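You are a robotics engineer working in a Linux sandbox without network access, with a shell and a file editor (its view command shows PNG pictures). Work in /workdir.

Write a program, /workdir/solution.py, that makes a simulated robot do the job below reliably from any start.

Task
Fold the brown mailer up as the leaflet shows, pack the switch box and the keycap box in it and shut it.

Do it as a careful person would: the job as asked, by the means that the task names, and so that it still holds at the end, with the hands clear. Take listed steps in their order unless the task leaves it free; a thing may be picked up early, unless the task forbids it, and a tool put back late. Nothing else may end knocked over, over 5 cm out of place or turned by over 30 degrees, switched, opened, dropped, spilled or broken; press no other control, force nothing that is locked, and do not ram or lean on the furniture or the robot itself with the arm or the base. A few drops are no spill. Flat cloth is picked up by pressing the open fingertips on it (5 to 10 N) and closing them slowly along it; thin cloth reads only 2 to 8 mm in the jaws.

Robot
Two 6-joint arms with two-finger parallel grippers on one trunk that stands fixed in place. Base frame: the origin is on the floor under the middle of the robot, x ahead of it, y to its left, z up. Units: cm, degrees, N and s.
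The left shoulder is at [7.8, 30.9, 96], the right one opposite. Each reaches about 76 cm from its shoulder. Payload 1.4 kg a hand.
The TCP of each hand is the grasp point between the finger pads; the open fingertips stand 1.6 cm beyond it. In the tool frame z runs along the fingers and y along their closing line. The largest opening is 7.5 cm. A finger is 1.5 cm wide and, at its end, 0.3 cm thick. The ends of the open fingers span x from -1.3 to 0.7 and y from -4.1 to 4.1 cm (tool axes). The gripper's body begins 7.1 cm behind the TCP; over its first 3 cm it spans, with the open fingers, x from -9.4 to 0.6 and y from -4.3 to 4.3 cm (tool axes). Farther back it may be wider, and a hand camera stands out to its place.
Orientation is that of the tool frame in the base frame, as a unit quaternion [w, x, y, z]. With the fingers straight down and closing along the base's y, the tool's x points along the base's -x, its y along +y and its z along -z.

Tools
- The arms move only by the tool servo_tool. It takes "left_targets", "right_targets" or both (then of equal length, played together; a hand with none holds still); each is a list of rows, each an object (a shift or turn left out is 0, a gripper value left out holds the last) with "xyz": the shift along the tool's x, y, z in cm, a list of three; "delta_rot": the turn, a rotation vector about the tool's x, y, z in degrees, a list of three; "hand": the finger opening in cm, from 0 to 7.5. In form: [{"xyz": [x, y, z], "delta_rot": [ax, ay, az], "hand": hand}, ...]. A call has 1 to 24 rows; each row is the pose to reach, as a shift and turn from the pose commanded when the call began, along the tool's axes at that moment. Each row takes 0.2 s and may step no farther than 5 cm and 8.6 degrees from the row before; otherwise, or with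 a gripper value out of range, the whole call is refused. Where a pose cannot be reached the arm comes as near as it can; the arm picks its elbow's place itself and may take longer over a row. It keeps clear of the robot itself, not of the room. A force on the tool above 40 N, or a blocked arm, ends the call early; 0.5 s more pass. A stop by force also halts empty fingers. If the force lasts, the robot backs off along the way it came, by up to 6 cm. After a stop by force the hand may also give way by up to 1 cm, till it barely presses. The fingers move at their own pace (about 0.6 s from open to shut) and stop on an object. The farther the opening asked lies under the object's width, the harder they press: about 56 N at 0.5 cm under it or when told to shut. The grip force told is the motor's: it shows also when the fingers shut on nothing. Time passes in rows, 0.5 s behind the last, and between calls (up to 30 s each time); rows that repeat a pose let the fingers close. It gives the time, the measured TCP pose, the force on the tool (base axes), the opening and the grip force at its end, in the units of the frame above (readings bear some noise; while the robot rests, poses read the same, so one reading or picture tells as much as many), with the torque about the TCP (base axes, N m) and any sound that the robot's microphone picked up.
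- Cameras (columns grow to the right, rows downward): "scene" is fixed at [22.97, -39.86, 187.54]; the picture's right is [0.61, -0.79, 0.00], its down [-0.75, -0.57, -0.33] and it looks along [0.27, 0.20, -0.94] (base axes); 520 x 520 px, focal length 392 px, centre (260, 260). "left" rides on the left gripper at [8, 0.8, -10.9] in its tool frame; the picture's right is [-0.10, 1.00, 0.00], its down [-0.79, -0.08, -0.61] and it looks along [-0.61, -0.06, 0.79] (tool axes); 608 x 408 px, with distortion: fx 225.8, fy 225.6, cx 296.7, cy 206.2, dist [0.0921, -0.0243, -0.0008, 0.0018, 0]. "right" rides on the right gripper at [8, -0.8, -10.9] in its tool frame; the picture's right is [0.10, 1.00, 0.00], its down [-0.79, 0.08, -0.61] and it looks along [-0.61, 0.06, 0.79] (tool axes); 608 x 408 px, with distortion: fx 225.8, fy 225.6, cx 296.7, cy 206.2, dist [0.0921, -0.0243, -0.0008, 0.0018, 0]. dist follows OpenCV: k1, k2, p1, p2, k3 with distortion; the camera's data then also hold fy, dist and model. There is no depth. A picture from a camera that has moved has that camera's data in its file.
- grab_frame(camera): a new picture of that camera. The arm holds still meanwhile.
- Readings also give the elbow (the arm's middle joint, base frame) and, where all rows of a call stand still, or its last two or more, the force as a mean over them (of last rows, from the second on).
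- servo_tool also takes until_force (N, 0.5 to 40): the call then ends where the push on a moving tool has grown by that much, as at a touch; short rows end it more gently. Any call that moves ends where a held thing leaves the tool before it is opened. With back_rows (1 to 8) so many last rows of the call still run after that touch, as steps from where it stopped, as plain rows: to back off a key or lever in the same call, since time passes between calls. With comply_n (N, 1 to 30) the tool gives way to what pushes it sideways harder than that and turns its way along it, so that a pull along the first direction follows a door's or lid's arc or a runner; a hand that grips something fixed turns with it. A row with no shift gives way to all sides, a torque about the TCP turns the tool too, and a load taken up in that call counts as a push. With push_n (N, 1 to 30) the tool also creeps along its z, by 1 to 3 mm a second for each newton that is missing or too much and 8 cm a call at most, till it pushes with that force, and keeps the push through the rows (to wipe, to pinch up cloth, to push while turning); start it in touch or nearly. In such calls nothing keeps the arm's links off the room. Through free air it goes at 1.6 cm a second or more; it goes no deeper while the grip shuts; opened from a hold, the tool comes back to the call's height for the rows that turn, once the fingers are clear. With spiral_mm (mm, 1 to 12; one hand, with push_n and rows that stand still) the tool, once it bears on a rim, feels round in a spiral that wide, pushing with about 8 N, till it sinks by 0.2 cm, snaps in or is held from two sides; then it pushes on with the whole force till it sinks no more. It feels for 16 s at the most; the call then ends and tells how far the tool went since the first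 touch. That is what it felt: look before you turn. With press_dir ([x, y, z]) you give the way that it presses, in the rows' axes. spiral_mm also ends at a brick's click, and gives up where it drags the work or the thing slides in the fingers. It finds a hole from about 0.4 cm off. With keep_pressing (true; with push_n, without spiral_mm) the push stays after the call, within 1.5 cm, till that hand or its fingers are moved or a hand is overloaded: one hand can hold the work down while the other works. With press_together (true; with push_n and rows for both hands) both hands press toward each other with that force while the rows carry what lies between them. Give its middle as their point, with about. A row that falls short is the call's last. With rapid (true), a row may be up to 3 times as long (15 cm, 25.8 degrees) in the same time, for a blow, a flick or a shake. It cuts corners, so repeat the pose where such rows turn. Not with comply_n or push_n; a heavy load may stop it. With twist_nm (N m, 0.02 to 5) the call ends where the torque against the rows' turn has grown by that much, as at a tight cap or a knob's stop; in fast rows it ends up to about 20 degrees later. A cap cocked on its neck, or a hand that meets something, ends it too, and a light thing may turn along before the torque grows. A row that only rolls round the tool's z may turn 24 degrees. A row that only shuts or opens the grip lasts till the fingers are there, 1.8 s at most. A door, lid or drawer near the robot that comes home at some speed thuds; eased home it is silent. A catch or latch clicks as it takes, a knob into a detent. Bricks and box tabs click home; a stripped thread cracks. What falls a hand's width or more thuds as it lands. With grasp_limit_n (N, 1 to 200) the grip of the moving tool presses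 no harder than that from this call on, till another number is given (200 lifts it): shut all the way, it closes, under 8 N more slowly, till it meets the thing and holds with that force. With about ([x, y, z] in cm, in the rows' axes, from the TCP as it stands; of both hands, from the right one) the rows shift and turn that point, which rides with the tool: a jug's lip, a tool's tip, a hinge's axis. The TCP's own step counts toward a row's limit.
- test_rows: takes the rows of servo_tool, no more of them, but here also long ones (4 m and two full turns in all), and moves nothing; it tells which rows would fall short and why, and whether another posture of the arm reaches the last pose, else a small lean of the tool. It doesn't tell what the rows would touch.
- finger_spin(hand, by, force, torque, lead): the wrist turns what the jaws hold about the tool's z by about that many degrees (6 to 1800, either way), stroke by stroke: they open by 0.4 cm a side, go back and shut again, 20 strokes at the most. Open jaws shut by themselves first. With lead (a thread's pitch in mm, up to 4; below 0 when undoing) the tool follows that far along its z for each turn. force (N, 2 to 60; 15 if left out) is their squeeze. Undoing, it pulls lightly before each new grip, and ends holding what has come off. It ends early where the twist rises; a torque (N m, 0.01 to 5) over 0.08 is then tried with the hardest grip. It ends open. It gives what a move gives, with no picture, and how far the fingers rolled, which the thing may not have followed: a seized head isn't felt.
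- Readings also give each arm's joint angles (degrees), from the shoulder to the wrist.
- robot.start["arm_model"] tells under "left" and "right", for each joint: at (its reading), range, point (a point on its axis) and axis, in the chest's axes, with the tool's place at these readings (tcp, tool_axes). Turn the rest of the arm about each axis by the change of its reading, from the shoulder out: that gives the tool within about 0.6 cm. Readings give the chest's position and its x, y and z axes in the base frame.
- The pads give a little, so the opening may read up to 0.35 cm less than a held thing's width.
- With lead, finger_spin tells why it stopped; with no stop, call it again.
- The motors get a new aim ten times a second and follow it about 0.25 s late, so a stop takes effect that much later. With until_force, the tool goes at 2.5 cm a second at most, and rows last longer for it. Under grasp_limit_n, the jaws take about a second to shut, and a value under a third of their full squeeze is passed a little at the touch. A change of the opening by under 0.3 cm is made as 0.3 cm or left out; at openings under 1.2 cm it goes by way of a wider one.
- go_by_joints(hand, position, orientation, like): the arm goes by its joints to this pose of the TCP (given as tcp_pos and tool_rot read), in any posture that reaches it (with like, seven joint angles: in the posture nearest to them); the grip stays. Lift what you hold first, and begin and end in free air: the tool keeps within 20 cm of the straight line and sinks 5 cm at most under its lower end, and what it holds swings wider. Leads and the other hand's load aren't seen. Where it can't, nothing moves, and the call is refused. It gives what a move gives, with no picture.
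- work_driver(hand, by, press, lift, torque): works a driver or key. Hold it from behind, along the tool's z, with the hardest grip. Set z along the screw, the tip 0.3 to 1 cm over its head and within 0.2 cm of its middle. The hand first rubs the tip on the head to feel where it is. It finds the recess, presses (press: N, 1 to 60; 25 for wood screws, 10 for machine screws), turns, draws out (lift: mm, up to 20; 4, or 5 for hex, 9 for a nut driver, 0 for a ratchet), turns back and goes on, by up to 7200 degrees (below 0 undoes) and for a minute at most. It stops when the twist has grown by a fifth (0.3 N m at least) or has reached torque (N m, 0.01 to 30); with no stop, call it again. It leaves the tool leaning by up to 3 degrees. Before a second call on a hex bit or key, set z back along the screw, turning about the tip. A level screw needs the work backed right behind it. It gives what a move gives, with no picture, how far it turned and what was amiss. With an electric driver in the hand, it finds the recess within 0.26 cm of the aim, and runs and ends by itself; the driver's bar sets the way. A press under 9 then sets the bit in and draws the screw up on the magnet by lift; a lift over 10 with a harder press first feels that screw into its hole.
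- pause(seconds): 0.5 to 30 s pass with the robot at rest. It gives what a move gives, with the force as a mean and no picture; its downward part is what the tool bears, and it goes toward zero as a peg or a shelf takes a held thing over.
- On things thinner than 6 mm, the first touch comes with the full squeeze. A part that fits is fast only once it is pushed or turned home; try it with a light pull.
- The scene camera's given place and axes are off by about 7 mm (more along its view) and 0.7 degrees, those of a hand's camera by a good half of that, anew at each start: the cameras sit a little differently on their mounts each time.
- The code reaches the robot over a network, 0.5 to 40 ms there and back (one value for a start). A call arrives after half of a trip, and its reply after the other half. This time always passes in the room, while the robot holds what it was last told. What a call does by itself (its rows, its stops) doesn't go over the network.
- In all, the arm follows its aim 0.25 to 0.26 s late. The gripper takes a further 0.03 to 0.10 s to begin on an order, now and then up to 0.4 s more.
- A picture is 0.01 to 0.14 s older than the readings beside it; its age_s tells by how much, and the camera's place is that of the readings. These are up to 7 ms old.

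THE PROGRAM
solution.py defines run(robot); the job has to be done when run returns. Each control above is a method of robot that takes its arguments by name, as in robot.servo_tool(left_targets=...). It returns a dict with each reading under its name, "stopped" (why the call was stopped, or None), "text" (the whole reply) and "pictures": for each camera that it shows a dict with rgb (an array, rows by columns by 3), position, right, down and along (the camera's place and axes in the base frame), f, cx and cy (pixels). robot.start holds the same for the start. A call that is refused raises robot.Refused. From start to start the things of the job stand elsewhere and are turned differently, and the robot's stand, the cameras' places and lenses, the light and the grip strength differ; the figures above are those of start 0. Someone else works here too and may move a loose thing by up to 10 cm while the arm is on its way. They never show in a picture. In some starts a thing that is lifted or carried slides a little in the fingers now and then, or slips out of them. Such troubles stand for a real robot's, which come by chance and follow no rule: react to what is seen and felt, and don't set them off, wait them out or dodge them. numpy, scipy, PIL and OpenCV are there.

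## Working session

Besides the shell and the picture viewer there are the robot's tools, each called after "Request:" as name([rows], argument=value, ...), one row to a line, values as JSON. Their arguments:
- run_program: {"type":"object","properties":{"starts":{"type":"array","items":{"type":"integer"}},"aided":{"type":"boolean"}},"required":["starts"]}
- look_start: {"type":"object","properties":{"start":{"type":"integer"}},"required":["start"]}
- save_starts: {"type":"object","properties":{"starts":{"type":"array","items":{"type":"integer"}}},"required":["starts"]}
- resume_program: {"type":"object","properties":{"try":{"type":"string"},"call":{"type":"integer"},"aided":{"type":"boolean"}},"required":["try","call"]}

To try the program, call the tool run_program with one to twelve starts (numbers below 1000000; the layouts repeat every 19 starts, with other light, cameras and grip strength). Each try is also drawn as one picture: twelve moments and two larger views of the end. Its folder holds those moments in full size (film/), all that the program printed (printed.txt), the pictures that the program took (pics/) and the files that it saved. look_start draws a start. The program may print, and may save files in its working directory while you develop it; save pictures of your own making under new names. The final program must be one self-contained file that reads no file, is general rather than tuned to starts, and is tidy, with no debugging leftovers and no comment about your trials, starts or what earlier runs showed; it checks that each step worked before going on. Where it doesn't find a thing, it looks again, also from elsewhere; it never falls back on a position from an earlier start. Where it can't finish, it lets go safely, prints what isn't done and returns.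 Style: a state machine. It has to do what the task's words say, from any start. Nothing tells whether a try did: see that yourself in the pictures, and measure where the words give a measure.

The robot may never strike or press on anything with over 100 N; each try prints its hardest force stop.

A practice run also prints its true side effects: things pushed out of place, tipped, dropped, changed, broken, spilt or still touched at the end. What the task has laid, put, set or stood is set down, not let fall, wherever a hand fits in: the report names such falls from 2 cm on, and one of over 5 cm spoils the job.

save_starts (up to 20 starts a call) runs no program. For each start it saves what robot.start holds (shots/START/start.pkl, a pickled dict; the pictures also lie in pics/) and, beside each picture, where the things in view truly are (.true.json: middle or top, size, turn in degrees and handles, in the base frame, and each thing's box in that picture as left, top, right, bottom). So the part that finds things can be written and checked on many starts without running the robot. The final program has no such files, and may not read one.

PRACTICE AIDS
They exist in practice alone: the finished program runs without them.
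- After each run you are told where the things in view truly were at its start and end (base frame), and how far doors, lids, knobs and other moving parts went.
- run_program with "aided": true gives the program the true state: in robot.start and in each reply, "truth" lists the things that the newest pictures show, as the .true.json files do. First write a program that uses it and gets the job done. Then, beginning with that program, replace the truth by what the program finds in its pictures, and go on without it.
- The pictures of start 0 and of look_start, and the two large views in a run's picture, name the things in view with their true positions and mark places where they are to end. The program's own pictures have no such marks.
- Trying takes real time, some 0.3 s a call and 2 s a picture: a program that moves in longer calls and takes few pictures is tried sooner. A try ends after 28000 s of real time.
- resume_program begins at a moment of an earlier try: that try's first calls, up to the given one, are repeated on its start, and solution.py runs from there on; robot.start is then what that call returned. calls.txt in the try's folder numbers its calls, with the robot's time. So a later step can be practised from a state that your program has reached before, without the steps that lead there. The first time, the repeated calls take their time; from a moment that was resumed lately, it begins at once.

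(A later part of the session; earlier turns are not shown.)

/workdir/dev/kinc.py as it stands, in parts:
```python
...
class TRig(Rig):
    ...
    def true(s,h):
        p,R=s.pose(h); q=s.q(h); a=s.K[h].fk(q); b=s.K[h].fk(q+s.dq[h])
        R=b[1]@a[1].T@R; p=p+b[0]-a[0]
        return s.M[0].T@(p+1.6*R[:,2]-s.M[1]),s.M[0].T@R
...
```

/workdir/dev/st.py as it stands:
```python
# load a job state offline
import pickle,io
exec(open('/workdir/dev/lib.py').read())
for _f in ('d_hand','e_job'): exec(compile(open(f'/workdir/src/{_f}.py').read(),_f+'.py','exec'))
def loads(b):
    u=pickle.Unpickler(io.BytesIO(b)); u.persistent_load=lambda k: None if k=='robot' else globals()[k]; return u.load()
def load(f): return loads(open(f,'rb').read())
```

```bash
cd /workdir && sed -n 351,800p src/e_job.py
```

```text
        (c, s), (v, r, inward) = polar(angle), (4.5, max(r, 3), 42) if aside else (3, r, 28)
        return Aim((-5.15 - r * c, v, MID + r * s), rot(V, max(angle, 45) - 90) @ crosswise(inward), grip, -down * UP)

    def hold_front(self, hand, aside=False):
        """Pinch the front wall, coming down along it from its edge."""
        def at(angle, grip=0, r=2.2):
            return self.front_grip(angle, grip, r=r, aside=aside)
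        self.approach(hand, at(hand.angle("front"), r=7.5).shifted(vec(0, 3, 5), 4.5))
        angle = hand.angle("front")
        hand.go(at(angle, 4.5, 7.3), settle=True)
        hand.holding = True
        hand.go(at(angle + 2, 4.5, 5), at(max(angle, 40), 2.6, 3.6), at(max(angle, 45), 1.8), *gripping(at(max(angle, 45)), 0), speed=6)
        self.check_pinch(hand, "the front wall")

    def carry(self, hand, yaw, aim):
        """Slide the mailer, held with the hand at aim, to its spot and to a heading."""
        path, start = [], self.mailer.pose.copy()
        for self.mailer.pose in np.linspace(start, (*self.spot, yaw), 2 + int(abs(yaw - start[2]) / 12))[1:]:
            path.append(hand.world(aim))
        hand.travel(*path, speed=8, settle=True)

    def fold_front(self):
        """Turn the mailer by its front wall, and bend the wall well over so that it stays up."""
        hand = self.left
        self.hold_front(hand)
        hand.go(self.front_grip(60, down=2), self.front_grip(75, down=2), speed=5)
        self.carry(hand, TURN, self.front_grip(60))
        hand.go(*(self.front_grip(angle, down=3) for angle in (75, 100, 120, 135, 146)), speed=4)
        self.robot.pause(seconds=14)
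        hand.go(self.front_grip(120, down=2), self.front_grip(88, down=1), speed=4)
        self.leave(hand)
        hand.expect(8, front=85, front_ear=0)
        self.approach(hand, Aim((0, 17, 13), slant(20, 5), 4.5))

    def fold_back(self):
        """Swing the back wall and the lid up by the back ear."""
        hand = self.left

        def ear(angle, grip=0, down=0.0):
            bend = np.interp(angle, [0, 45, 80, 120, 150], [55, 22, 0, -15, -28])
            return Aim(hand.on("back_ear", 8.6, 11.3, MID, back_ear=bend, back=angle),
                       rot(V, -angle) @ slant(90 - bend, -32), grip, -down * UP)
        self.hold_floor(self.right, 1.5)
        self.take_ear(hand, "back", 8.6, slant(42, -20), 65)
        hand.go(ear(0, 2.5), *gripping(ear(0), 0), speed=5)
        self.check_pinch(hand, "the back ear")
        self.leave(self.right)
        self.park(self.right)
        path, yaw = [], self.mailer.pose[2]
        for angle in (*range(10, 151, 10), 154):
            self.mailer.pose[2] = np.interp(angle, [10, 60], [yaw, 15])
            path.append(hand.world(ear(angle, down=np.interp(angle, [0, 30, 100, 150], [0, 3, 3, 5]))))
        hand.travel(*path, speed=4)
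        self.robot.pause(seconds=14)
        hand.go(ear(130, down=4), ear(105, down=3), ear(85, down=2), speed=5)
        hand.go(*gripping(ear(85), 3, 3), backed(ear(85, 3), 7))
        hand.expect(10, back=85, back_ear=-4)
        hand.expect(5, lid=3)
        hand.expect(9, wing=0)
        self.approach(hand, Aim((1, 19, 15), slant(38, 8), 7.5))

    # ------------------------------------------------------------ the ears and the side walls

    def push_ear(self, hand, wall):
        """Push an ear in, far past square, so that it springs back to about square."""
        name, sign = wall + "_ear", 1 if wall == "back" else -1
        inward, forward = {"back": ((54, 54, 53, 44, 21, 8), (17, 22, 29, 37, 44, 50)),
                           "front": ((10, 10, 20, 25, 30, 30), (42, 40, 35, 30, 25, 18))}[wall]

        def behind(angle, force=0.0):
            R = slant(*(np.interp(angle, np.arange(0, 151, 30), turns) for turns in (inward, forward)))
            c, s = polar(angle)
            return Aim(hand.on(name, 7.75 * sign, 11.9, -0.5, **{name: angle}), R, 0, (-sign * force * c, -force * s, 0))
        self.approach(hand, behind(min(hand.angle(name), 60) - 25).shifted(vec(0, 5, 7), 0))
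        first = min(hand.angle(name), 60) - 25
        hand.go(behind(first).shifted(vec(0, 3, 3)), behind(first), speed=10)
        hand.go(*(behind(angle, np.clip(angle / 50, 0, 2.5)) for angle in np.linspace(first, 155, 12)[1:]), speed=4)
        self.robot.pause(seconds=8)
        hand.go(behind(135, 1), *map(behind, (120, 100, 80)), speed=8)
        hand.go(backed(behind(80), 8))
        hand.expect(20, **{name: 85})
        hand.expect(8, back=75)

    def steady(self, holder, down=0.0):
        """Have a hand hold the front wall upright, with the mailer square on its spot; gives that hand's aim."""
        hold = self.front_grip(91, down=down, aside=True)
        if not holder.holding:
            self.park(self.other(holder))
            self.hold_front(holder, aside=True)
            holder.go(hold.shifted(0))
            holder.expect(3, front=90)
            self.carry(holder, 0, hold.shifted(0))
        holder.go(hold)
        return hold

    def fold_ears(self, index):
        """Fold in both ears of one side."""
        hand = self.hands[index]
        self.leave(hand)
        self.steady(self.other(hand), 2)
        for wall in ("back", "front"):
            if hand.angle(wall + "_ear") < 70:
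                self.push_ear(hand, wall)
        self.approach(hand, Aim((-2, 15, 12), slant(25, 20), 5))

    def right_back(self, hand):
        """Push the lid till the back wall is upright."""
        def behind(angle, out=0.0):
            R = slant(62, 30)
            return Aim(vec(5.15, 7.3 + out, MID) + rot(V, -angle) @ vec(18.8, 0, -MID) + 3 * R[:, 2] - 0.65 * R[:, 0], R, 0)
        first = min(hand.angle("back") + 0.7 * hand.angle("lid"), 80) - 10
        hand.go(behind(first + 20, 10), behind(first, 7))
        hand.go(behind(first), behind(85), behind(102), speed=8)
        hand.go(behind(80), behind(80, 7), speed=10)
        hand.expect(5, back=85, lid=2)

    def roll_side(self, hand, holder, loose, hold):
        """Raise a side panel, roll it over the ears and down inside, and click its tab home."""
        def outside(angle):
            bend = max(angle - 90, 0)
            top = min(0.8 * bend, 88)
            r = np.interp(angle, [90, 130, 200, 227, 247], [3.8, 3.2, 3.2, 4, 5.1])
            off = np.interp(angle, [0, 40, 150, 180, 230], [0.8, 0.45, 0.35, 0.1, 0])
            R = slant(np.interp(angle, [0, 40, 90, 180, 220], [45, 44, 30, 5, 0]), np.interp(angle, [0, 40, 90, 130], [5, 12, 30, 38]))
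            force = np.interp(angle, [0, 20, 90, 105, 200, 247], [0, 1.2, 1.5, 2.8, 3.2, 2.5])
            return by_finger(hand.on("inner", -0.7, 15.32 + r, -off, outer=angle - bend, top=top, inner=bend - top), R,
                             np.interp(angle, [135, 175, 215, 247], [0, 7, 7, 4]), -1, force * vec(0, -polar(angle)[1], polar(angle)[0]))
        pivot, tilt = vec(0, 21, 0), rot(U, -8)
        under = Aim((0, 23.3, 1.3), slant(44, 5), 0)
        self.approach(hand, Aim((0, 24, 13), slant(44, 5), 0))
        holder.go(Aim(tilt @ (hold.p - pivot) + pivot, tilt @ hold.R, 0), speed=5, settle=True)
        hand.go(under.shifted(2 * UP), settle=True)
        hand.go(under, under.shifted(-4.1 * V), speed=4)
        holder.go(loose.shifted(0), loose, speed=4)
        hand.go(*map(outside, (15, 30, 45, 60, 75, 90)), speed=5)
        holder.go(hold, speed=4)
        hand.go(*map(outside, (110, 130, 150, 165, 180, 195, 210, 227, 237, 247)), speed=4)
        hand.expect(12, outer=90, top=82, inner=80)
        self.latch(hand)

    def latch(self, hand):
        """Squeeze the double wall and press it down till its tab clicks into the floor."""
        def wall(z, grip, down=0.0):
            return Aim((-0.4, 8.5, z), slant(0, 38), grip, -down * UP)
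        hand.holding = True
        for grip in (1.0, 1.05, 0.9, 1.1):
            self.rig.heard = ""
            hand.knead(*gripping(wall(1.9, 2.2), 2.2, 2), *gripping(wall(1.9, grip), grip, 5))
            if "click" not in self.rig.heard:
                hand.knead(wall(0.5, None, 6), speed=2)
            hand.knead(*gripping(wall(1, 2.5), 2.5, 3))
            if "click" in self.rig.heard:
                hand.expect(1.5, outer=90, top=80, inner=99, front_ear=89, back_ear=89)
                hand.latched = True
                return
        raise Setback("the side wall's tab doesn't click in")

    def fold_side(self, index):
        """Lock a side wall over its ears, while the other hand holds the front wall or the wall that is locked."""
        hand = self.hands[index]
        holder = self.other(hand)
        self.leave(hand)
        if holder.latched:
            loose = hold = Aim((0.7, 8.55, 1), slant(0, 36), 0, -2 * UP)
            if not holder.holding:
                self.park(hand)
                self.hold_side(holder)
            holder.go(*gripping(hold, 2, 3), *gripping(hold, 0, 5))
            self.check_pinch(holder, "the side wall", 0.6, 1.2)
        else:
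            loose, hold = self.front_grip(82, down=5, aside=True), self.steady(holder, 5)
            self.right_back(hand)
        self.roll_side(hand, holder, loose, hold)
        if holder.latched:
            self.leave(hand)
            self.leave(holder)
            self.park(*self.hands)

    # ------------------------------------------------------------ packing

    def turn(self, hand, yaw):
        """Turn the folded mailer by its front wall."""
        grip = self.front_grip(90, r=3.2)
        self.approach(hand, Aim((-9, 12, 16), crosswise(28), 2.6), backed(grip.shifted(0, 2.6), 9))
        hand.go(backed(grip.shifted(0, 2.6), 4.5), settle=True)
        hand.holding = True
        hand.go(grip.shifted(0), *gripping(grip, 0), speed=7)
        self.check_pinch(hand, "the front wall")
        self.carry(hand, yaw, grip)
        self.leave(hand)
        hand.go(Aim((-9, 12, 16), crosswise(28)))

    def pack(self, index):
        """Turn the mailer so that the wrist clears its lid, and lay a box in its middle."""
        box, hand = self.boxes[index], self.hands[index]
        self.park(self.other(hand))
        if abs(self.mailer.pose[2] - hand.sign * TURN) > 6:
            self.turn(hand, hand.sign * TURN)
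        self.pick(box, hand)
        hand.travel(self.box_grip(box, box.pose, 7), speed=12)
        below = BOARD + box.HEIGHT * sum(other.packed for other in self.boxes)

        def over(u, v, z, tilt):
            return Aim((u, v, z + 0.85), rot(V, -tilt) @ crosswise(22))
        self.approach(hand, over(-6, 14, 9, 15), over(-2, 4, 9, 15))
        self.check_box(box, hand)
        hand.go(over(0, 0, 7.5, 8), settle=True)
        self.set_down(box, hand, hand.world(over(0, 0, below, 5)))
        box.packed = True
        hand.go(over(-3, 4, 11, 15), over(-6, 14, 13, 15))

    # ------------------------------------------------------------ the lid

    def hold_side(self, hand):
        def wall(grip, z, u=-2.2, down=0.0):
            return Aim((u, 8.5, z), slant(0, 48), grip, -down * UP)
        self.approach(hand, wall(3.2, 12, -6))
        hand.go(wall(3.2, 8, -3.5), settle=True)
        hand.holding = True
        hand.go(wall(3.2, 4.2), *gripping(wall(0, 4.2), 0), wall(0, 4.2, down=3), speed=8)
        self.check_pinch(hand, "the side wall", 0.6, 1.2)

    def bend_wing(self, hand):
        """Pinch a wing and swing it in."""
        def wing(angle, grip=0, lid=0.0):
            return Aim(hand.on("wing", 15.6, 9.65, MID, wing=angle, lid=lid), rot(V, 1 - lid) @ lean(angle - 90, 52, angle - 90), grip)
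        self.approach(hand, backed(wing(hand.angle("wing"), 4, hand.angle("lid")), 12))
        first = wing(hand.angle("wing"), 4, hand.angle("lid"))
        hand.go(backed(first, 6), settle=True)
        hand.go(first, *gripping(first, 0), speed=8)
        self.check_pinch(hand, "the wing")
        hand.go(*map(wing, np.linspace(hand.angle("wing"), 110, 9)[1:]), speed=4)
        hand.go(wing(100), wing(80), wing(60), *gripping(wing(60), 3, 3), backed(wing(60, 3), 8), speed=8)
        hand.expect(15, wing=55)
        hand.expect(4, lid=2)

    def squash_wing(self, hand):
        """Sweep a wing flat onto the lid between the jaws, so that it springs back to square."""
        def astride(v, grip, force=0.0, behind=0.7):
            return by_finger(hand.on("lid", 16.6, v, MID - behind, lid=0), rot(V, 1) @ crosswise(65), grip, 1, (0, -force, 0))
        self.approach(hand, backed(astride(13, 3.9), 6))
        hand.go(astride(13, 3.9), settle=True)
        for v, force in ((9.5, 1), (8, 5), (6.5, 5), (5, 3)):
            hand.push(astride(v, 3.9, force))
        hand.relax()
        hand.go(*(astride(4.5, grip, behind=0.3) for grip in (3, 2, 1, 0, 0, 0, 0)))
        self.check_pinch(hand, "the lid and its wing", 0.35, 1.0)
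        hand.go(*(astride(4.5, grip, behind=0.6) for grip in (1.5, 3, 4.5, 6, 7, 7)))
        hand.go(astride(13, 7), backed(astride(13, 7), 5))
        hand.expect(12, wing=93)
        self.look(hand)

    def bend_flap(self, hand):
        """Pinch the tuck flap from the side and swing it over."""
        def flap(angle, lid, grip=0, force=0.0):
            return Aim(hand.on("flap", 23.23, 4.6, MID, flap=angle, lid=lid), rot(V, 2 - angle - lid) @ crosswise(68), grip, (force, 0, 0))
        self.approach(hand, backed(flap(hand.angle("flap"), hand.angle("lid"), 4), 12))
        start, lid = hand.angle("flap"), hand.angle("lid")
        hand.go(backed(flap(start, lid, 4), 7), settle=True)
        hand.go(flap(start, lid, 4), *gripping(flap(start, lid), 0), speed=8)
        self.check_pinch(hand, "the tuck flap")
        hand.go(*(flap(angle, np.interp(angle, [0, 50], [lid, -12]), force=min(angle / 20, 4.5))
                  for angle in np.linspace(start, 100, 8)[1:]), speed=4)
        hand.go(flap(75, -6), flap(50, 1), *gripping(flap(50, 1), 3, 3), backed(flap(50, 1, 3), 8), speed=8)
        hand.expect(15, flap=48)
        hand.expect(5, lid=1)
        self.look(hand)

    def fold_wing(self, index):
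        """Fold a wing in, and with the second one the tuck flap, while the other hand holds the mailer."""
        hand = self.hands[index]
        holder = self.other(hand)
        if abs(self.mailer.pose[2]) > 10:
            turner = self.left if self.mailer.pose[2] > 0 else self.right
            self.park(self.other(turner))
            self.turn(turner, 0)
        self.park(hand)
        self.hold_side(holder)
        if hand.angle("wing") < 42:
            self.bend_wing(hand)
        if hand.angle("wing") < 84:
            self.squash_wing(hand)
        if min(hand.angle("wing"), holder.angle("wing")) >= 84 and hand.angle("flap") < 38:
            self.bend_flap(hand)
        self.leave(holder)

    def shut(self):
        """Bring the lid down with the flap drawn in between the jaws, and press it home."""
        hand, watcher = self.right, self.left

        def hooked(lid, flap, pitch, down=0.0):
            return by_finger(hand.on("flap", 24.33, 1.5, lid=lid, flap=flap), rot(V, -pitch) @ crosswise(42), 7.4, -1, -down * UP)

        def caged(lid, flap, along):
            front = hand.on("flap", 24.33, 1.5, lid=lid, flap=flap)
            span = hand.on("lid", 11 + along, 1.5, lid=lid) - front
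            return by_finger(front, rot(V, -np.degrees(np.arctan2(span[2], span[0]))) @ crosswise(42), min(np.linalg.norm(span), 7.4), -1)
        watcher.go(Aim((-6, 20, 16), crosswise(50), 7), Aim((2, 22, 12), crosswise(50), 7))
        self.look(watcher, hand)
        first = hooked(hand.angle("lid"), hand.angle("flap"), 15).shifted(0.25 * U, 7.4)
        hand.go(first.shifted(vec(-2, 12, 4), 7.4), first.shifted(vec(-2, 6, 3)), first.shifted(UP), settle=True)
        for step in ((4, 60, 15, 1), (12, 67, 10, 1.5), (22, 70, 2, 1.5), (32, 72, -6, 1)):
            hand.push(hooked(*step))
        for step in ((37, 82, 4.6), (40, 92, 4), (42, 102, 3.7), (45, 113, 3.7), (55, 113, 5), (65, 112, 6.3)):
            hand.push(caged(*step), speed=3, tries=2)
            hand.expect(9, lid=step[0], flap=step[1])
            self.look(watcher)
        for lid, grip, pitch, down in ((71, 5.5, 18, 2), (79, 7.4, 8, 5), (90, 7.4, 0, 8)):
            hand.push(by_finger(hand.on("lid", 17.5, 1.5, lid=lid), rot(V, -pitch) @ crosswise(42), grip, 1, -down * UP), speed=2, tries=2)
        hand.relax()
        hand.go(hand.here().shifted(8 * UP), Aim((2, 20, 14), crosswise(50), 7))
        hand.expect(15, lid=90, flap=88)
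        self.look(watcher, hand)

    # ------------------------------------------------------------ the state machine

    def next_state(self):
        """The first step that isn't done, by what is known of the mailer and the boxes."""
        mailer, fold = self.mailer, self.mailer.fold
        if not self.cleared:
            return ("clear_table",)
        if not (self.left.latched and self.right.latched):
            if fold["front"] < 18:
                off = np.abs(mailer.pose - (*self.spot, -5) - (0.5, 0, 0))
                return ("place",) if (off > (3, 4, 15)).any() else ("lift_front",)
            if fold["back"] < 55:
                return ("fold_front",) if fold["front"] < 66 else ("fold_back",)
            for index, hand in enumerate(self.hands):
                if min(hand.angle("front_ear"), hand.angle("back_ear")) < 70:
                    return ("fold_ears", index)
            return ("fold_side", int(not self.right.latched))
        for index, box in enumerate(self.boxes):
            if not box.packed:
                return ("pack", index)
        if fold["lid"] > 84:
            return None
        for index, hand in enumerate(self.hands):
            if hand.angle("wing") < 84:
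                return ("fold_wing", index)
        return ("fold_wing", 1) if fold["flap"] < 38 else ("shut",)

    def step(self):
        name, *arguments = self.state
        self.tries[self.state] = self.tries.get(self.state, 0) + 1
        if self.tries[self.state] > self.TRIES.get(name, 4):
            self.state = None
            return
        self.state = getattr(self, name)(*arguments) or self.next_state()

    def run(self):
        while self.state:
            self.step()
        self.park(*self.hands)


def run(robot):
    Job(robot).run()
```

```bash
cd /workdir && cat dev/spy.py; cat dev/mk; cat dev/lg; cat dev/sub.py; cat dev/lk.py
```

```text
import pickle,io,traceback,copy,time,sys
LOG=open('log.txt','w')
def log(*a): print(*a,file=LOG,flush=True)
np.set_printoptions(suppress=True,linewidth=200,precision=1)
TN={'front wall':'front','back wall':'back','lid':'lid','tuck flap':'flap'}
for _s,_t in (('left','+'),('right','-')):
    TN.update({f'{_s} outer wall':'outer'+_t,f'{_s} wall top':'top'+_t,f'{_s} inner wall':'inner'+_t,f'{_s} front ear':'front_ear'+_t,f'{_s} back ear':'back_ear'+_t,f'{_s} lid wing':'wing'+_t})
AB={'front':'F','back':'B','lid':'L','flap':'T'}
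for _t in '+-': AB.update({'outer'+_t:'o'+_t,'top'+_t:'t'+_t,'inner'+_t:'i'+_t,'front_ear'+_t:'fe'+_t,'back_ear'+_t:'be'+_t,'wing'+_t:'w'+_t})
def fm(v): return ','.join('%.1f'%x for x in v)
class Spy:
    def __init__(s,r,n=0):
        s.r=r; s.n=n; s.start=r.start; s.Refused=r.Refused; s.T={}; s.note(r.start); s.shown={}; s.pics=[]; s.trace=open('trace.txt','w')
    def note(s,r):
        for t in r.get('truth') or []: s.T[t['name']]=t
        if r.get('truth'): s.fresh={t['name'] for t in r['truth']}
    def folds(s): return {TN[n[13:]]:t['now'] for n,t in s.T.items() if n[13:] in TN and n in s.fresh}
    def pose(s):
        t=s.T['brown mailer']; return vec(*t['centre'][:2],wrap(t['yaw']+90))
    def tsum(s,full=False):
        t=s.T.get('brown mailer')
        if not t: return ''
        o=f"M{t['centre'][0]},{t['centre'][1]},{wrap(t['yaw']+90):.0f}"+(f" t{t['tilt']}" if t['tilt'] else '')
        for k,v in sorted(s.folds().items()):
            if abs(v-s.shown.get(k,0))>1.6 or full and abs(v)>1.6 and k[:3] not in('top',): o+=f" {AB[k]}={v:.0f}"; s.shown[k]=v
        return o
    def __getattr__(s,k):
        f=getattr(s.r,k)
        def g(**a):
            s.n+=1; r=f(**a); s.note(r)
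            if k=='grab_frame': s.pics.append((s.n,a['camera']))
            odd=[l[:150] for l in r['text'].split('\n') if not l.startswith(('left_','right_','time_s','chest','left joints allow','right joints allow','stops so far','taken','grasp limit','The grip')) and l]
            if odd: log('  call',s.n,odd)
            fr=sys._getframe(1); nm=[]
            while fr:
                if isinstance(fr.f_locals.get('self'),Job) and fr.f_code.co_name in Job.__dict__ and fr.f_code.co_name not in('step','run'): nm.append(f'{fr.f_code.co_name}:{fr.f_lineno}')
                fr=fr.f_back
            o=''
            if k=='servo_tool':
                for h in JOB.hands:
                    if h.name+'_targets' in a:
                        arm=copy.copy(h.arm); arm.read(r); p=h.local(arm.pose()).p
                        o+=f" {h.name[0]}({fm(p)}) e({fm(p-h.here().p)}) g{arm.gap:.2f}"
            print(s.n,nm[0] if nm else '',k[:4] if k!='servo_tool' else '',o,s.tsum(),file=s.trace,flush=True)
            if k=='pause' and PEEK: peek('pause')
            return r
        return g
PEEK=0
def peek(tag,*cams):
    for c in cams or ('scene',): JOB.robot.grab_frame(camera=c)
    log('  peek',JOB.robot.n,tag,JOB.robot.tsum(True))
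CLS=dict(Job=Job,Rig=Rig,Arm=Arm,Aim=Aim,Hand=Hand,Sight=Sight,Eye=Eye,View=View,Mailer=Mailer,Box=Box)
def dumps(o):
    b=io.BytesIO(); p=pickle.Pickler(b); p.persistent_id=lambda x: 'robot' if isinstance(x,Spy) else x.__name__ if isinstance(x,type) and x.__name__ in CLS else None
    p.dump(o); return b.getvalue()
def loads(b,robot=None):
    u=pickle.Unpickler(io.BytesIO(b)); u.persistent_load=lambda k: robot if k=='robot' else CLS[k]; return u.load()
_track=Sight.track
def track(S,m,views,slack):
    spy=JOB.robot; rec=dumps(dict(m=m,slack=slack,eyes=S.eyes,pics=spy.pics[-len(views):],pose=spy.T and spy.pose()+getattr(S,"OFF",0),fold=spy.folds(),state=JOB.state)); t0=time.time()
    q=_track(S,m,views,slack); o=f"  look {spy.n} {''.join(v.eye.arm.name[0] for v in views)} q{q:.2f}"
    if spy.T:
        open(f'look{spy.n:03d}.pk','wb').write(rec)
        d=m.pose-spy.pose()-getattr(S,'OFF',0); d[2]=wrap(d[2]); bad=np.abs(d/(.8,.8,3)).max()>1; o+=f" d{fm(d)}"+'!'*int(bad)
        if bad and CHEAT: m.pose=spy.pose()+getattr(S,'OFF',0)
        for c,v in spy.folds().items():
            e=m.fold[c]-v
            if abs(e)>5: o+=f" {AB[c]}{m.fold[c]:.0f}/{v:.0f}"+'!'*int(abs(e)>9)
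            if abs(e)>9 and CHEAT: m.fold[c]=v; m.doubt.setdefault(c,5)
        if CHEAT: m.doubt={c:min(s,5) for c,s in m.doubt.items()}; q=max(q,.9)
    else: o+=' '+fm(m.pose)+''.join(f' {AB[c]}{m.fold[c]:.0f}' for c in m.doubt if m.doubt[c]>2)
    log(o); return q
Sight.track=track
_find=Sight.find_box
def find(S,box,views):
    p=_find(S,box,views); t=JOB.robot.T.get(box.name)
    log('  box',JOB.robot.n,box.name[:3],None if p is None else fm(p) if not t else 'd'+fm([*(p[:2]-t['centre'][:2]),(p[2]-t['yaw']+90)%180-90])); return p
Sight.find_box=find
_fit=Sight.fit
def fit(S,m,views,*a,**k):
    q=_fit(S,m,views,*a,**k)
    if k.get('learn'):
        if JOB.robot.T: S.OFF=m.pose-JOB.robot.pose(); S.OFF[2]=wrap(S.OFF[2]); log('  off',fm(S.OFF))
        log('  calib',len(views),'q%.2f'%q,'pose',fm(m.pose),'sway',fm(10*np.percentile([np.linalg.norm(v.eye.pose(v.q)[1]-v.t) for v in views],[50,100])),'mm',fm(np.percentile([np.degrees(np.linalg.norm(log_rot(v.eye.pose(v.q)[0]@v.R.T))) for v in views],[50,100])),'deg')
        log('   ',*[fm(np.degrees(e.arm.offset))+' mount '+fm(e.error[:3]*10) for e in S.eyes.values()])
    elif k.get('sway',1)>5 and q<.75: log('  weak',JOB.robot.n,round(q,2))
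    return q
Sight.fit=fit
_step=Job.step
def step(J):
    spy=J.robot; log('==',*J.state,'call',spy.n,'t%.0f'%J.rig.reply['time_s'],spy.tsum(True))
    if J.state[0]!='calibrate': open(f'st{spy.n:03d}.st','wb').write(dumps((J,spy.n,spy.T)))
    if J.state[0]==UNTIL: J.state=None; return
    _step(J)
Job.step=step
def run(robot):
    global JOB
    spy=Spy(robot)
    if STATE:
        JOB,spy.n,T=loads(STATE,spy); spy.T={**T,**spy.T}; JOB.rig.reply=robot.start; [h.__dict__.setdefault('holding',False) for h in JOB.hands]
    else: JOB=Job(spy)
    try: globals().get('XP',Job.run)(JOB); log('END',spy.n,spy.tsum(True),*[f"{b.name[:3]} {fm(spy.T[b.name]['centre'])}" for b in JOB.boxes if b.name in spy.T])
    except Exception as e:
        log('FAIL',spy.n,type(e).__name__,str(e)[:150],[f'{f.name}:{f.lineno}' for f in traceback.extract_tb(e.__traceback__)[4:]],spy.tsum(True))
        for c in ('left','right','scene'): robot.grab_frame(camera=c)
#!/bin/bash
# mk CHEAT UNTIL [statefile] [experiment]
cd /workdir; cat src/[a-z]_*.py dev/spy.py $4 > solution.py
python3 - "$@" >> solution.py <<'P'
import sys
a=sys.argv[1:]+['']*3
print('CHEAT=',int(a[0] or 0)); print('UNTIL=',repr(a[1])); print('STATE=',open(a[2],'rb').read() if a[2] else None)
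P
python3 -m py_compile solution.py
#!/bin/bash
# lg N : logs of the last N runs
cd /workdir; for R in $(ls -d runs/* | tail -${1:-1}); do echo "#### $R"; grep -E "${2:-.}" $R/log.txt | cut -c1-260 | tr '\n' '|' | sed 's/|==/\n==/g; s/|FAIL/\nFAIL/; s/|END/\nEND/; s/|  */| /g'; echo; done
def sub(f,a,b):
    f={'a':'src/a_motion.py','b':'src/b_model.py','c':'src/c_vision.py','d':'src/d_hand.py','e':'src/e_job.py','spy':'dev/spy.py'}.get(f,f)
    s=open(f).read(); assert s.count(a)==1,(f,a,s.count(a)); open(f,'w').write(s.replace(a,b))
def redef(f,name,new):
    """replace method `name` (4-space indent) by new text"""
    import re
    f={'a':'src/a_motion.py','b':'src/b_model.py','c':'src/c_vision.py','d':'src/d_hand.py','e':'src/e_job.py'}.get(f,f)
    s=open(f).read(); m=list(re.finditer(r'(    @staticmethod\n)?    def '+name+r'\(.*?\n(?=\n?(    def |    @|    # --|\n\S|\n\n|\Z))',s,re.S)); assert len(m)==1,(name,len(m))
    m=m[0]; open(f,'w').write(s[:m.start()]+new.strip('\n')+'\n'+s[m.end():])
# lk RUN N... : draw the looks (truth-pose model left, refit right)
exec(open('/workdir/dev/st.py').read())
from PIL import Image
import copy
def picture(R,n,cam):
    calls=[l.split() for l in open(R+'/calls.txt')]
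    idx=[int(c[0]) for c in calls if c[-1]=='grab_frame']
    fs=sorted(glob.glob(R+'/pics/*.png')); fs=[f for f in fs if not os.path.basename(f).startswith('000_')]
    f=fs[len(fs)-(len(idx)-idx.index(n))]; assert cam in f,(f,cam)
    p=json.load(open(f[:-3]+'json')); p['rgb']=np.array(Image.open(f).convert('RGB')); p['position']=np.array(p['position']); return p
def look(R,n):
    d=load(f'{R}/look{int(n):03d}.pk'); S=Sight.__new__(Sight); S.eyes=d['eyes']; arms={h:e.arm for h,e in S.eyes.items()}
    d['S']=S; d['views']=[View(S.eyes[c],picture(R,k,c),arms) for k,c in d['pics']]; return d
if __name__=='__main__':
    R=sys.argv[1]; ims=[]
    for n in sys.argv[2:]:
        d=look(R,n); m=d['m']; T=copy.deepcopy(m)
        if len(np.atleast_1d(d['pose']))==3: T.pose=d['pose']; T.fold.update(d['fold'])
        a=[draw(v,T) for v in d['views']]
        q=d['S'].track(m,d['views'],d['slack'])
        print(n,'q%.2f'%q,m.pose-T.pose,{k:(round(m.fold[k]),round(T.fold[k]),m.doubt.get(k)) for k in m.fold if abs(m.fold[k]-T.fold[k])>4})
        for x,v in zip(a,d['views']): ims+=[x,draw(v,m)]
    mont(ims,2 if len(ims)<5 else 4,1 if len(ims)<5 else .66)
```

View /workdir/start0/pics/000_scene.png

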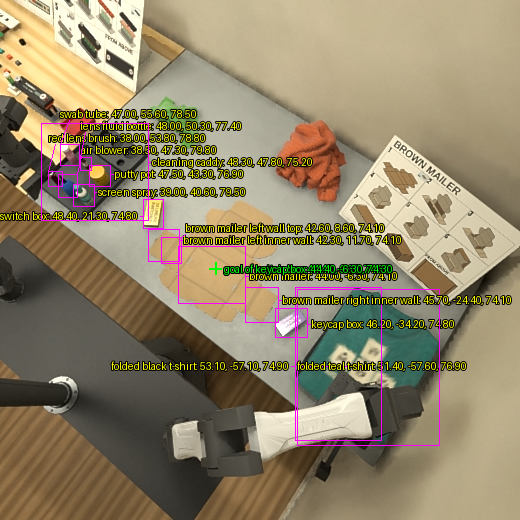

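```bash
cd /workdir && cat dev/mock3.py; cat tmp/xp.py; ls runs | tail -5; python3 - <<'E'
import json
for t in json.load(open('shots/0/pics/000_scene.true.json')) if False else []: print(t)
E
ls shots/0 shots/0/pics; cat dev/st.py
```

```text
import sys,pickle,os,json,numpy as np
sys.path.insert(0,'/workdir/dev')
src=open('/workdir/dev/mock.py').read().split("os.makedirs")[0]; exec(src)
os.makedirs('/workdir/tmp/mock',exist_ok=True); os.chdir('/workdir/tmp/mock')
G={'__name__':'sol'}; exec(compile(open('/workdir/solution.py').read(),'solution.py','exec'),G)
from hand import *
import cv2
I=int(sys.argv[1]); TR={}
for c in('scene','left','right'): TR.update({t['name']:t for t in json.load(open(f'/workdir/shots/{I}/pics/000_{c}.true.json'))['things']})
PT={}
for n,(_,_,_,o) in G['PANELS'].items():
    o=np.array(o,'f4'); g=np.stack(np.meshgrid(*[np.linspace(a,b,int((b-a)/.5)+2) for a,b in zip(o.min(0),o.max(0))]),-1).reshape(-1,2)
    g=g[[cv2.pointPolygonTest(o,(float(a),float(b)),True)>-.05 for a,b in g]]; PT[n]=np.c_[g,np.full(len(g),.15)]
now={}; worst={}; cmd=G['Arm'].command; send=G['Rig'].send; grip={}
NF=2*len(FING); H=-np.r_[FING[:,2],FING[:,2]]
def wrist(a,p,R):
    J=a.fk(a.q_goal+a.offset)[2]; ax=J[3:,4]; W=p+R@np.array([-4.4,0,-18.03])
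    if ax[:2]@(W[:2]-a.points[0][:2])+30*ax[2]<0: ax=-ax
    return cyl(W+3*ax,W+8.8*ax,3)
prev={}
def low(k,v): worst[k]=min(worst.get(k,99),v)
SH=max([t['centre'][1]+t['size'][0]/2 for n,t in TR.items() if 't-shirt' in n] or [-40])
def command(a,aim):
    r=cmd(a,aim)
    if aim.grip is not None: grip[a.name]=aim.grip
    p,R,_=a.fk(a.q_goal+a.offset); now[a.name]=P=np.vstack([handpts(a.name,p,R,grip.get(a.name,a.gap)),wrist(a,p,R)])
    if len(now)==2: low('hands',gap(now['left'][::2],now['right'][::2])-2)
    low(a.name[0]+':table',P[NF:,2].min()-74.7)
    low(a.name[0]+':trunk',np.hypot(np.maximum(P[:,0]-15,0),np.maximum(np.abs(P[:,2]-88)-1,0)).min()-3)
    low(a.name[0]+':shirt',np.hypot(np.maximum(P[:,1]-SH,0),np.maximum(P[:,2]-78,0)).min())
    e=np.degrees(np.linalg.norm(G['log_rot'](R.T@aim.R))); d=np.linalg.norm(p-aim.p)
    if e>4: low(a.name[0]+':ik',-e)
    qd=np.degrees(a.q_goal)
    if qd[2]<50: low(a.name[0]+":elbow",qd[2]-50)
    if abs(qd[3])>81: low(a.name[0]+':wrist',81-abs(qd[3]))
    if d>.2: low(a.name[0]+':ikp',-d)
    J=G['JOB']; Rb,tb=J.mailer.place()
    if J.state and J.state[0]!='place': check(a.name,(P-tb)@Rb,J)
    return r
def check(nm,Q,J):
    tf=cKDTree(Q[:NF][H>3.1]); tbody=cKDTree(Q[NF:])
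    for n,(r_,t_) in J.mailer.frames().items():
        X=PT[n]@r_.T+t_
        low(nm[0]+'B:'+G['AB'].get(n,n),tbody.query(X,distance_upper_bound=3)[0].min())
        if len(sys.argv)>2: low(nm[0]+'f:'+G['AB'].get(n,n),tf.query(X,distance_upper_bound=3)[0].min()+.3)
def send2(g,rows,o):
    send(g,rows,o)
    w={k:round(float(v),1) for k,v in worst.items() if v<.9}; old=dict(prev); prev.clear(); prev.update(w); w={k:v for k,v in w.items() if v<old.get(k,9)-.25}
    fr=sys._getframe(1)
    while not(isinstance(fr.f_locals.get('self'),G['Job'])): fr=fr.f_back
    if w: G['log'](f' {fr.f_code.co_name}:{fr.f_lineno}',*[f'{k}={v}' for k,v in w.items()])
    worst.clear()
G['Arm'].command=command; G['Rig'].send=send2
Job,Sight=G['Job'],G['Sight']; vec=G['vec']
def survey(J):
    t=TR['brown mailer']; J.mailer.pose=vec(*t['centre'][:2],G['wrap'](t['yaw']+90)); return ('calibrate',)
def spot(J):
    for b in J.boxes: b.pose=vec(*TR[b.name]['centre'][:2],TR[b.name]['yaw'])
    C=G['CELLS']; J.free=np.uint8((C[...,0]>32)&(C[...,0]<74)&(C[...,1]>SH)&(C[...,1]<SH+80)); J.spot=vec(46,max(0,SH+29)); J.views=[]
Job.survey=survey; Job.choose_spot=spot; Job.look=lambda *a,**k:0; Job.check_pinch=Job.check_box=lambda *a:None
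Sight.fit=lambda *a,**k:1; Sight.find_box=lambda S,b,v:b.pose
class FV:
    def __init__(s,e): s.eye=e; s.q=e.arm.q; s.t=e.pose(s.q)[1]
Sight.view=lambda S,h: FV(S.eyes[h])
cal=Job.calibrate
def calibrate(J):
    J.views=[J.sight.view('left')]*2; return cal(J)
Job.calibrate=calibrate
G['Rig'].heard=property(lambda s:'click',lambda s,v:None)
G['Arm'].miss=lambda a:np.zeros(3)
m=Mock(I); m.start['truth']=[]
G['run'](m)
print(open('log.txt').read().replace('\n ',' |'))
PEEK=0
def XP(J):
    J.state=J.next_state(); J.run()
_rb=Job.right_back
def rb(J,h): _rb(J,h); peek('rb','scene','right')
Job.right_back=rb
065_start9
066_start14
067_start14
068_start14
069_start14
shots/0:
pics
start.pkl

shots/0/pics:
000_left.json
000_left.png
000_left.true.json
000_right.json
000_right.png
000_right.true.json
000_scene.json
000_scene.png
000_scene.true.json
# load a job state offline
import pickle,io
exec(open('/workdir/dev/lib.py').read())
for _f in ('d_hand','e_job'): exec(compile(open(f'/workdir/src/{_f}.py').read(),_f+'.py','exec'))
def loads(b):
    u=pickle.Unpickler(io.BytesIO(b)); u.persistent_load=lambda k: None if k=='robot' else globals()[k]; return u.load()
def load(f): return loads(open(f,'rb').read())
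```

```bash
cd /workdir && dev/mk 1 "" && python3 dev/mock3.py 14 | sed -n '/== pack/,$p' | cut -c1-900; dev/mk 1 fold_wing runs/069_start14/st267.st
```

```text
== pack 0 call 172 t0  |carry:1191 lB:w+=0.6
== pack 1 call 196 t0  |approach:877 r:wrist=-2.0 r:ik=-8.2 |carry:1191 rB:L=0.0 rB:T=0.0 rB:w-=0.1
== fold_wing 0 call 221 t0  |bend_wing:1403 hands=0.8
== fold_wing 1 call 251 t0  |bend_wing:1403 hands=0.7 |approach:877 r:wrist=-0.1 |bend_flap:1433 r:wrist=-0.1
== shut call 279 t0  |shut:1474 rB:T=0.7 |shut:1476 rB:L=0.2 rB:T=0.0 rB:w-=0.1 r:elbow=-17.8 r:wrist=-2.0 |shut:1476 r:elbow=-18.1
END 296 
```

Request:
resume_program(try="069_start14", call=267, aided=true)

```text
start 14: the program ran to its end; ended at 567 s after 88 calls; force stops 0; side effects: none; picture: runs/070_start14/film.png
truly, at the start (base frame, cm): brown mailer middle [36.1, 0.4, 74.1], turned -77.0 degrees; switch box middle [42.2, 24.4, 74.8], turned -14.0 degrees; brown mailer inside top [36.5, 0.5, 74.3], turned -77.0 degrees; keycap box middle [35.9, -25.5, 74.8], turned -23.0 degrees; brown mailer right front ear middle [30.9, -11.9, 74.1], turned to -0.0 degrees (shut 90.0, open 0.0); brown mailer left inner wall middle [31.9, 18.0, 74.1], turned to -0.0 degrees (shut 90.0, open 0.0); brown mailer left wall top middle [32.6, 15.0, 74.1], turned to -0.0 degrees (shut 90.0, open 0.0); brown mailer left outer wall middle [33.4, 11.8, 74.1], turned to -0.0 degrees (shut 90.0, open 0.0); brown mailer right outer wall middle [38.8, -11.0, 74.1], turned to -0.0 degrees (shut 90.0, open 0.0); brown mailer left back ear middle [41.3, 12.7, 74.1], turned to 0.0 degrees (shut 90.0, open 0.0); brown mailer right wall top middle [39.6, -14.2, 74.1], turned to -0.0 degrees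 (shut 90.0, open 0.0); brown mailer right inner wall middle [40.3, -17.2, 74.1], turned to -0.0 degrees (shut 90.0, open 0.0); brown mailer front wall middle [28.3, -1.5, 74.1], turned to 0.0 degrees (shut 90.0, open 0.0); brown mailer left front ear middle [25.9, 9.0, 74.1], turned to -0.0 degrees (shut 90.0, open 0.0); brown mailer left lid wing middle [49.3, 13.7, 74.1], turned to 0.0 degrees (shut 90.0, open 0.0); brown mailer right back ear middle [46.3, -8.2, 74.1], turned to 0.0 degrees (shut 90.0, open 0.0)
truly, at the end (base frame, cm): brown mailer middle [47.7, 0.0, 74.1], turned -133.0 degrees; switch box middle [47.9, 0.2, 75.1], turned -134.0 degrees; brown mailer inside top [48.0, -0.2, 74.3], turned -133.0 degrees; keycap box middle [47.6, -0.3, 76.8], turned 47.0 degrees; brown mailer right lid wing middle [44.8, -10.7, 85.0], turned to 1.0 degrees (shut 90.0, open 0.0); folded teal t-shirt middle [46.4, -52.6, 76.9], turned -89.0 degrees; folded black t-shirt middle [48.1, -52.1, 74.9], turned -91.0 degrees; brown mailer right wall top middle [41.9, -6.2, 80.0], turned to 80.2 degrees (shut 90.0, open 0.0); brown mailer right outer wall middle [41.7, -6.4, 77.1], turned to 89.6 degrees (shut 90.0, open 0.0); brown mailer tuck flap middle [51.6, -3.7, 92.5], turned to 0.6 degrees (shut 90.0, open 0.0); brown mailer lid middle [51.6, -3.6, 84.9], turned to -0.4 degrees (shut 90.0, open 0.0); brown mailer left front ear middle [51.4, 8.2, 76.9], turned to 89.4 degrees (shut 90.0, open 0.0); brown mailer front wall middle [43.9, 3.6, 77.0], turned to 89.9 degrees (shut 90.0, open 0.0); brown mailer left wall top middle [53.5, 6.3, 80.0], turned to 79.0 degrees (shut 90.0, open 0.0); brown mailer left outer wall middle [53.7, 6.5, 77.1], turned to 89.6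 degrees (shut 90.0, open 0.0); brown mailer left inner wall middle [53.3, 6.0, 77.3], turned to 100.2 degrees (shut 90.0, open 0.0)
truly, parts that move: brown mailer right front ear turns from 90 (shut) to 0 (open) degrees: -0 at the start, -1.1 to 125.5 on the way, 89.4 at the end; brown mailer left inner wall turns from 90 (shut) to 0 (open) degrees: -0 at the start, -0 to 112 on the way, 100.2 at the end; brown mailer left wall top turns from 90 (shut) to 0 (open) degrees: -0 at the start, -0 to 89.5 on the way, 79 at the end; brown mailer left outer wall turns from 90 (shut) to 0 (open) degrees: -0 at the start, -0 to 90.3 on the way, 89.6 at the end; brown mailer right outer wall turns from 90 (shut) to 0 (open) degrees: -0 at the start, -0 to 90.3 on the way, 89.6 at the end; brown mailer left back ear turns from 90 (shut) to 0 (open) degrees: 0 at the start, -4.1 to 147.5 on the way, 89.5 at the end; brown mailer right wall top turns from 90 (shut) to 0 (open) degrees: -0 at the start, -0 to 94 on the way, 80.2 at the end; brown mailer right inner wall turns from 90 (shut) to 0 (open) degrees: -0 at the start, -0 to 108.3 on the way, 99 at the end
```

```bash
cd /workdir && dev/lg 1; cut -c1-150 runs/070_start14/trace.txt | grep -v grab
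```

```text
#### runs/070_start14
== pack 0 call 267 t454 M47.6,0.4,1 fe+=89 fe-=89 i+=100 o+=90 o-=90 t+=79 t-=80| look 271 l q0.96 d-0.3,0.0,-0.5 F94/89| box 283 swi d-1.3,0.4,-1.5| box 286 swi d-1.3,0.3,-0.2| look 297 l q0.97 d-0.1,-0.1,-0.3
== pack 1 call 310 t507 M47.5,0.0,43 B=89 be+=90 F=89 fe+=89 fe-=89 i+=100 o+=90| look 315 r q1.00 d-0.1,-0.1,-0.8| box 326 key d-1.7,-0.2,0.5| box 329 key d-1.4,-0.3,-0.8| look 341 r q0.92 d-0.0,-0.1,-0.7
== fold_wing 0 call 354 t565 M47.7,0.0,-43 B=89 be-=89 F=90 fe-=89 i-=99 o-=90
END 355 M47.7,0.0,-43 be-=89 swi 47.9,0.2,75.1 key 47.6,-0.3,76.8|
268 park:885   r(-12.8,35.1,21.9) e(-0.0,-0.1,-0.1) g7.49 M47.6,0.4,1
269 approach:877   l(-5.1,7.1,11.5) e(0.0,-0.1,0.2) g2.59 M47.6,0.4,1 B=89 be+=89 F=89
270 approach:878 go_b  M47.6,0.4,1
272 turn:1356   l(-5.3,5.1,7.2) e(-0.2,0.0,-0.1) g2.59 M47.6,0.4,1
273 turn:1356   l(-5.2,5.3,7.2) e(-0.0,0.2,-0.1) g2.59 M47.6,0.4,1
274 turn:1356   l(-5.1,5.0,7.4) e(0.1,-0.1,0.1) g2.59 M47.6,0.4,1
275 turn:1358   l(-5.0,2.8,3.4) e(0.2,-0.2,0.1) g0.24 M47.6,0.4,1 i-=99
276 carry:1191   l(-5.2,3.2,3.5) e(-0.0,0.2,0.1) g0.24 M47.4,0.3,43
277 carry:1191   l(-5.2,2.9,3.5) e(-0.0,-0.1,0.1) g0.24 M47.6,0.1,43
278 carry:1191   l(-5.2,2.9,3.5) e(-0.1,-0.1,0.1) g0.24 M47.6,0.2,43
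279 carry:1191   l(-5.3,3.0,3.4) e(-0.1,-0.0,0.1) g0.24 M47.6,0.1,43
280 leave:893   l(-5.0,7.6,12.1) e(0.1,-0.1,-0.1) g2.54 M47.6,0.1,43
281 turn:1362   l(-8.8,12.0,16.0) e(0.2,-0.0,-0.0) g2.54 M47.6,0.1,43
282 find_box:953   l(12.3,30.5,18.2) e(0.2,-0.0,0.2) g7.49 M47.6,0.1,43
284 pick:976   l(16.6,26.5,6.9) e(-0.1,-0.1,0.0) g7.49 M47.6,0.1,43
285 pick:977 go_b  M47.6,0.1,43
287 pick:986   l(16.5,26.6,3.2) e(-0.2,0.1,-0.2) g6.58 M47.6,0.1,43
288 pick:986   l(16.5,26.7,3.2) e(-0.2,0.2,-0.1) g6.58 M47.6,0.1,43
289 pick:986   l(16.7,26.4,3.5) e(0.1,-0.1,0.1) g6.58 M47.6,0.1,43
290 pick:986   l(16.6,26.3,3.4) e(-0.0,-0.2,0.0) g6.58 M47.6,0.1,43
291 pick:988   l(16.6,26.5,0.8) e(-0.1,-0.0,-0.0) g6.58 M47.6,0.1,43
292 pick:989   l(16.5,26.5,0.7) e(-0.2,0.0,-0.2) g4.56 M47.6,0.1,43
293 pick:990   l(16.5,26.6,1.7) e(-0.2,0.1,-0.2) g4.56 M47.6,0.1,43
294 pack:1371   l(16.6,26.5,7.7) e(-0.1,-0.0,-0.2) g4.56 M47.6,0.1,43
295 approach:877   l(-2.1,4.0,9.9) e(-0.1,0.0,0.0) g4.56 M47.6,0.1,43
296 approach:878 go_b  M47.6,0.1,43
298 pack:1378   l(-0.1,-0.1,8.2) e(-0.1,-0.1,-0.1) g4.56 M47.6,0.1,43
299 pack:1378   l(-0.0,0.1,8.5) e(-0.0,0.1,0.1) g4.56 M47.6,0.1,43
300 set_down:999   l(0.0,0.1,2.4) e(0.0,0.1,-0.3) g4.56 M47.6,0.1,43
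301 set_down:999   l(-0.0,0.2,2.5) e(-0.0,0.2,-0.2) g4.56 M47.6,0.1,43
302 set_down:999   l(-0.0,-0.2,2.8) e(-0.0,-0.2,0.2) g4.56 M47.6,0.1,43
303 set_down:999   l(-0.1,0.2,2.5) e(-0.1,0.2,-0.1) g4.56 M47.6,0.1,43
304 set_down:1001   l(0.0,0.1,1.3) e(0.0,0.1,0.1) g4.56 M47.6,0.1,43 be-=89
305 set_down:1001   l(-0.1,0.0,1.3) e(-0.1,0.0,0.1) g4.56 M47.6,0.1,43
306 set_down:1001   l(-0.1,0.0,1.3) e(-0.1,0.0,0.1) g4.56 M47.6,0.1,43
307 set_down:1001   l(-0.1,0.0,1.3) e(-0.1,0.0,0.1) g4.56 M47.6,0.1,43
308 set_down:1004   l(0.1,-0.1,1.1) e(0.1,-0.1,-0.1) g5.35 M47.5,0.0,43
309 set_down:1005   l(0.3,-0.0,9.1) e(0.3,-0.0,-0.1) g5.35 M47.5,0.0,43
310 pack:1381   l(-5.9,14.2,13.7) e(0.1,0.2,-0.1) g5.35 M47.5,0.0,43
311 park:885   l(14.2,34.6,22.0) e(0.1,-0.0,-0.0) g7.49 M47.5,0.0,43
312 approach:877   r(-6.1,8.8,13.8) e(-0.9,1.6,2.5) g2.64 M47.5,0.0,43
313 approach:877   r(-4.5,7.3,12.3) e(0.6,0.1,1.0) g2.64 M47.5,0.0,43
314 approach:878 go_b  M47.5,0.0,43
316 turn:1356   r(-5.0,5.1,7.3) e(0.2,0.0,-0.0) g2.64 M47.5,0.0,43
317 turn:1356   r(-5.4,5.0,7.2) e(-0.2,-0.2,-0.1) g2.64 M47.5,0.0,43
318 turn:1356   r(-5.0,5.2,7.4) e(0.1,0.1,0.1) g2.64 M47.5,0.0,43
319 turn:1356   r(-5.4,5.2,7.3) e(-0.3,0.0,-0.1) g2.64 M47.5,0.0,43
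320 turn:1358   r(-5.2,2.9,3.2) e(-0.1,-0.1,-0.2) g0.24 M47.5,0.0,42
321 carry:1191   r(-5.1,3.1,3.3) e(0.0,0.1,-0.1) g0.24 M47.6,-0.1,-43
322 carry:1191   r(-5.1,3.0,3.4) e(0.0,0.0,0.0) g0.24 M47.6,-0.1,-43
323 leave:893   r(-5.2,7.7,12.2) e(-0.1,0.0,0.0) g2.52 M47.6,0.0,-43
324 turn:1362   r(-9.1,12.0,15.9) e(-0.1,-0.0,-0.1) g2.52 M47.6,0.0,-43
325 find_box:953   r(4.7,30.7,17.9) e(-0.1,0.0,-0.1) g7.49 M47.6,0.0,-43
327 pick:976   r(8.9,26.8,6.9) e(-0.0,-0.0,0.1) g7.49 M47.6,0.0,-43
328 pick:977 go_b  M47.6,0.0,-43
330 pick:986   r(9.2,26.5,3.4) e(0.1,-0.2,0.0) g6.00 M47.6,0.0,-43
331 pick:986   r(8.9,27.0,3.2) e(-0.2,0.3,-0.2) g6.00 M47.6,0.0,-43
332 pick:986   r(9.3,26.5,3.4) e(0.1,-0.2,0.1) g6.00 M47.6,0.0,-43
333 pick:986   r(9.0,27.0,3.2) e(-0.2,0.3,-0.1) g6.00 M47.6,0.0,-43
334 pick:988   r(8.9,26.9,0.7) e(-0.2,0.2,-0.1) g6.00 M47.6,0.0,-43
335 pick:988   r(9.1,26.7,0.7) e(-0.0,0.0,-0.1) g6.00 M47.6,0.0,-43
336 pick:989   r(9.3,26.4,0.8) e(0.1,-0.3,-0.0) g3.89 M47.6,0.0,-43
337 pick:990   r(9.1,26.6,1.8) e(0.0,-0.1,-0.0) g3.89 M47.6,0.0,-43
338 pack:1371   r(9.1,26.7,7.8) e(-0.1,0.0,-0.0) g3.89 M47.6,0.0,-43
339 approach:877   r(-1.9,4.0,9.7) e(0.1,0.0,-0.1) g3.89 M47.6,0.0,-43
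340 approach:878 go_b  M47.6,0.0,-43
342 pack:1378   r(0.1,-0.1,8.2) e(0.1,-0.1,-0.1) g3.89 M47.6,0.0,-43
343 pack:1378   r(0.1,0.0,8.2) e(0.1,0.0,-0.1) g3.89 M47.6,0.0,-43
344 pack:1378   r(-0.1,0.4,8.2) e(-0.1,0.4,-0.2) g3.89 M47.6,0.0,-43
345 pack:1378   r(-0.0,0.1,8.4) e(-0.0,0.1,0.1) g3.89 M47.6,0.0,-43
346 set_down:999   r(-0.1,0.2,4.4) e(-0.1,0.2,0.0) g3.89 M47.6,0.0,-43
347 set_down:999   r(0.1,-0.1,4.3) e(0.1,-0.1,-0.0) g3.89 M47.6,0.0,-43
348 set_down:1001   r(0.1,0.1,3.1) e(0.1,0.1,0.2) g3.89 M47.6,0.0,-43
349 set_down:1001   r(0.1,0.0,3.1) e(0.1,0.0,0.2) g3.89 M47.6,0.0,-43
350 set_down:1001   r(-0.1,-0.2,3.0) e(-0.1,-0.2,0.2) g3.89 M47.7,0.0,-43
351 set_down:1001   r(0.1,-0.2,3.0) e(0.1,-0.2,0.2) g3.89 M47.7,0.0,-43
352 set_down:1004   r(0.1,-0.1,2.8) e(0.1,-0.1,-0.1) g4.68 M47.7,0.0,-43
353 set_down:1005   r(0.2,0.3,10.8) e(0.2,0.3,-0.0) g4.68 M47.7,0.0,-43
354 pack:1381   r(-6.0,14.4,13.8) e(-0.0,0.4,-0.1) g4.68 M47.7,0.0,-43
355 park:885   l(-33.7,16.5,22.2) e(0.1,0.2,0.2) g7.49 r(14.5,34.5,21.8) e(0.0,0.1,-0.2) g7.49 M47.7,0.0,-43
```

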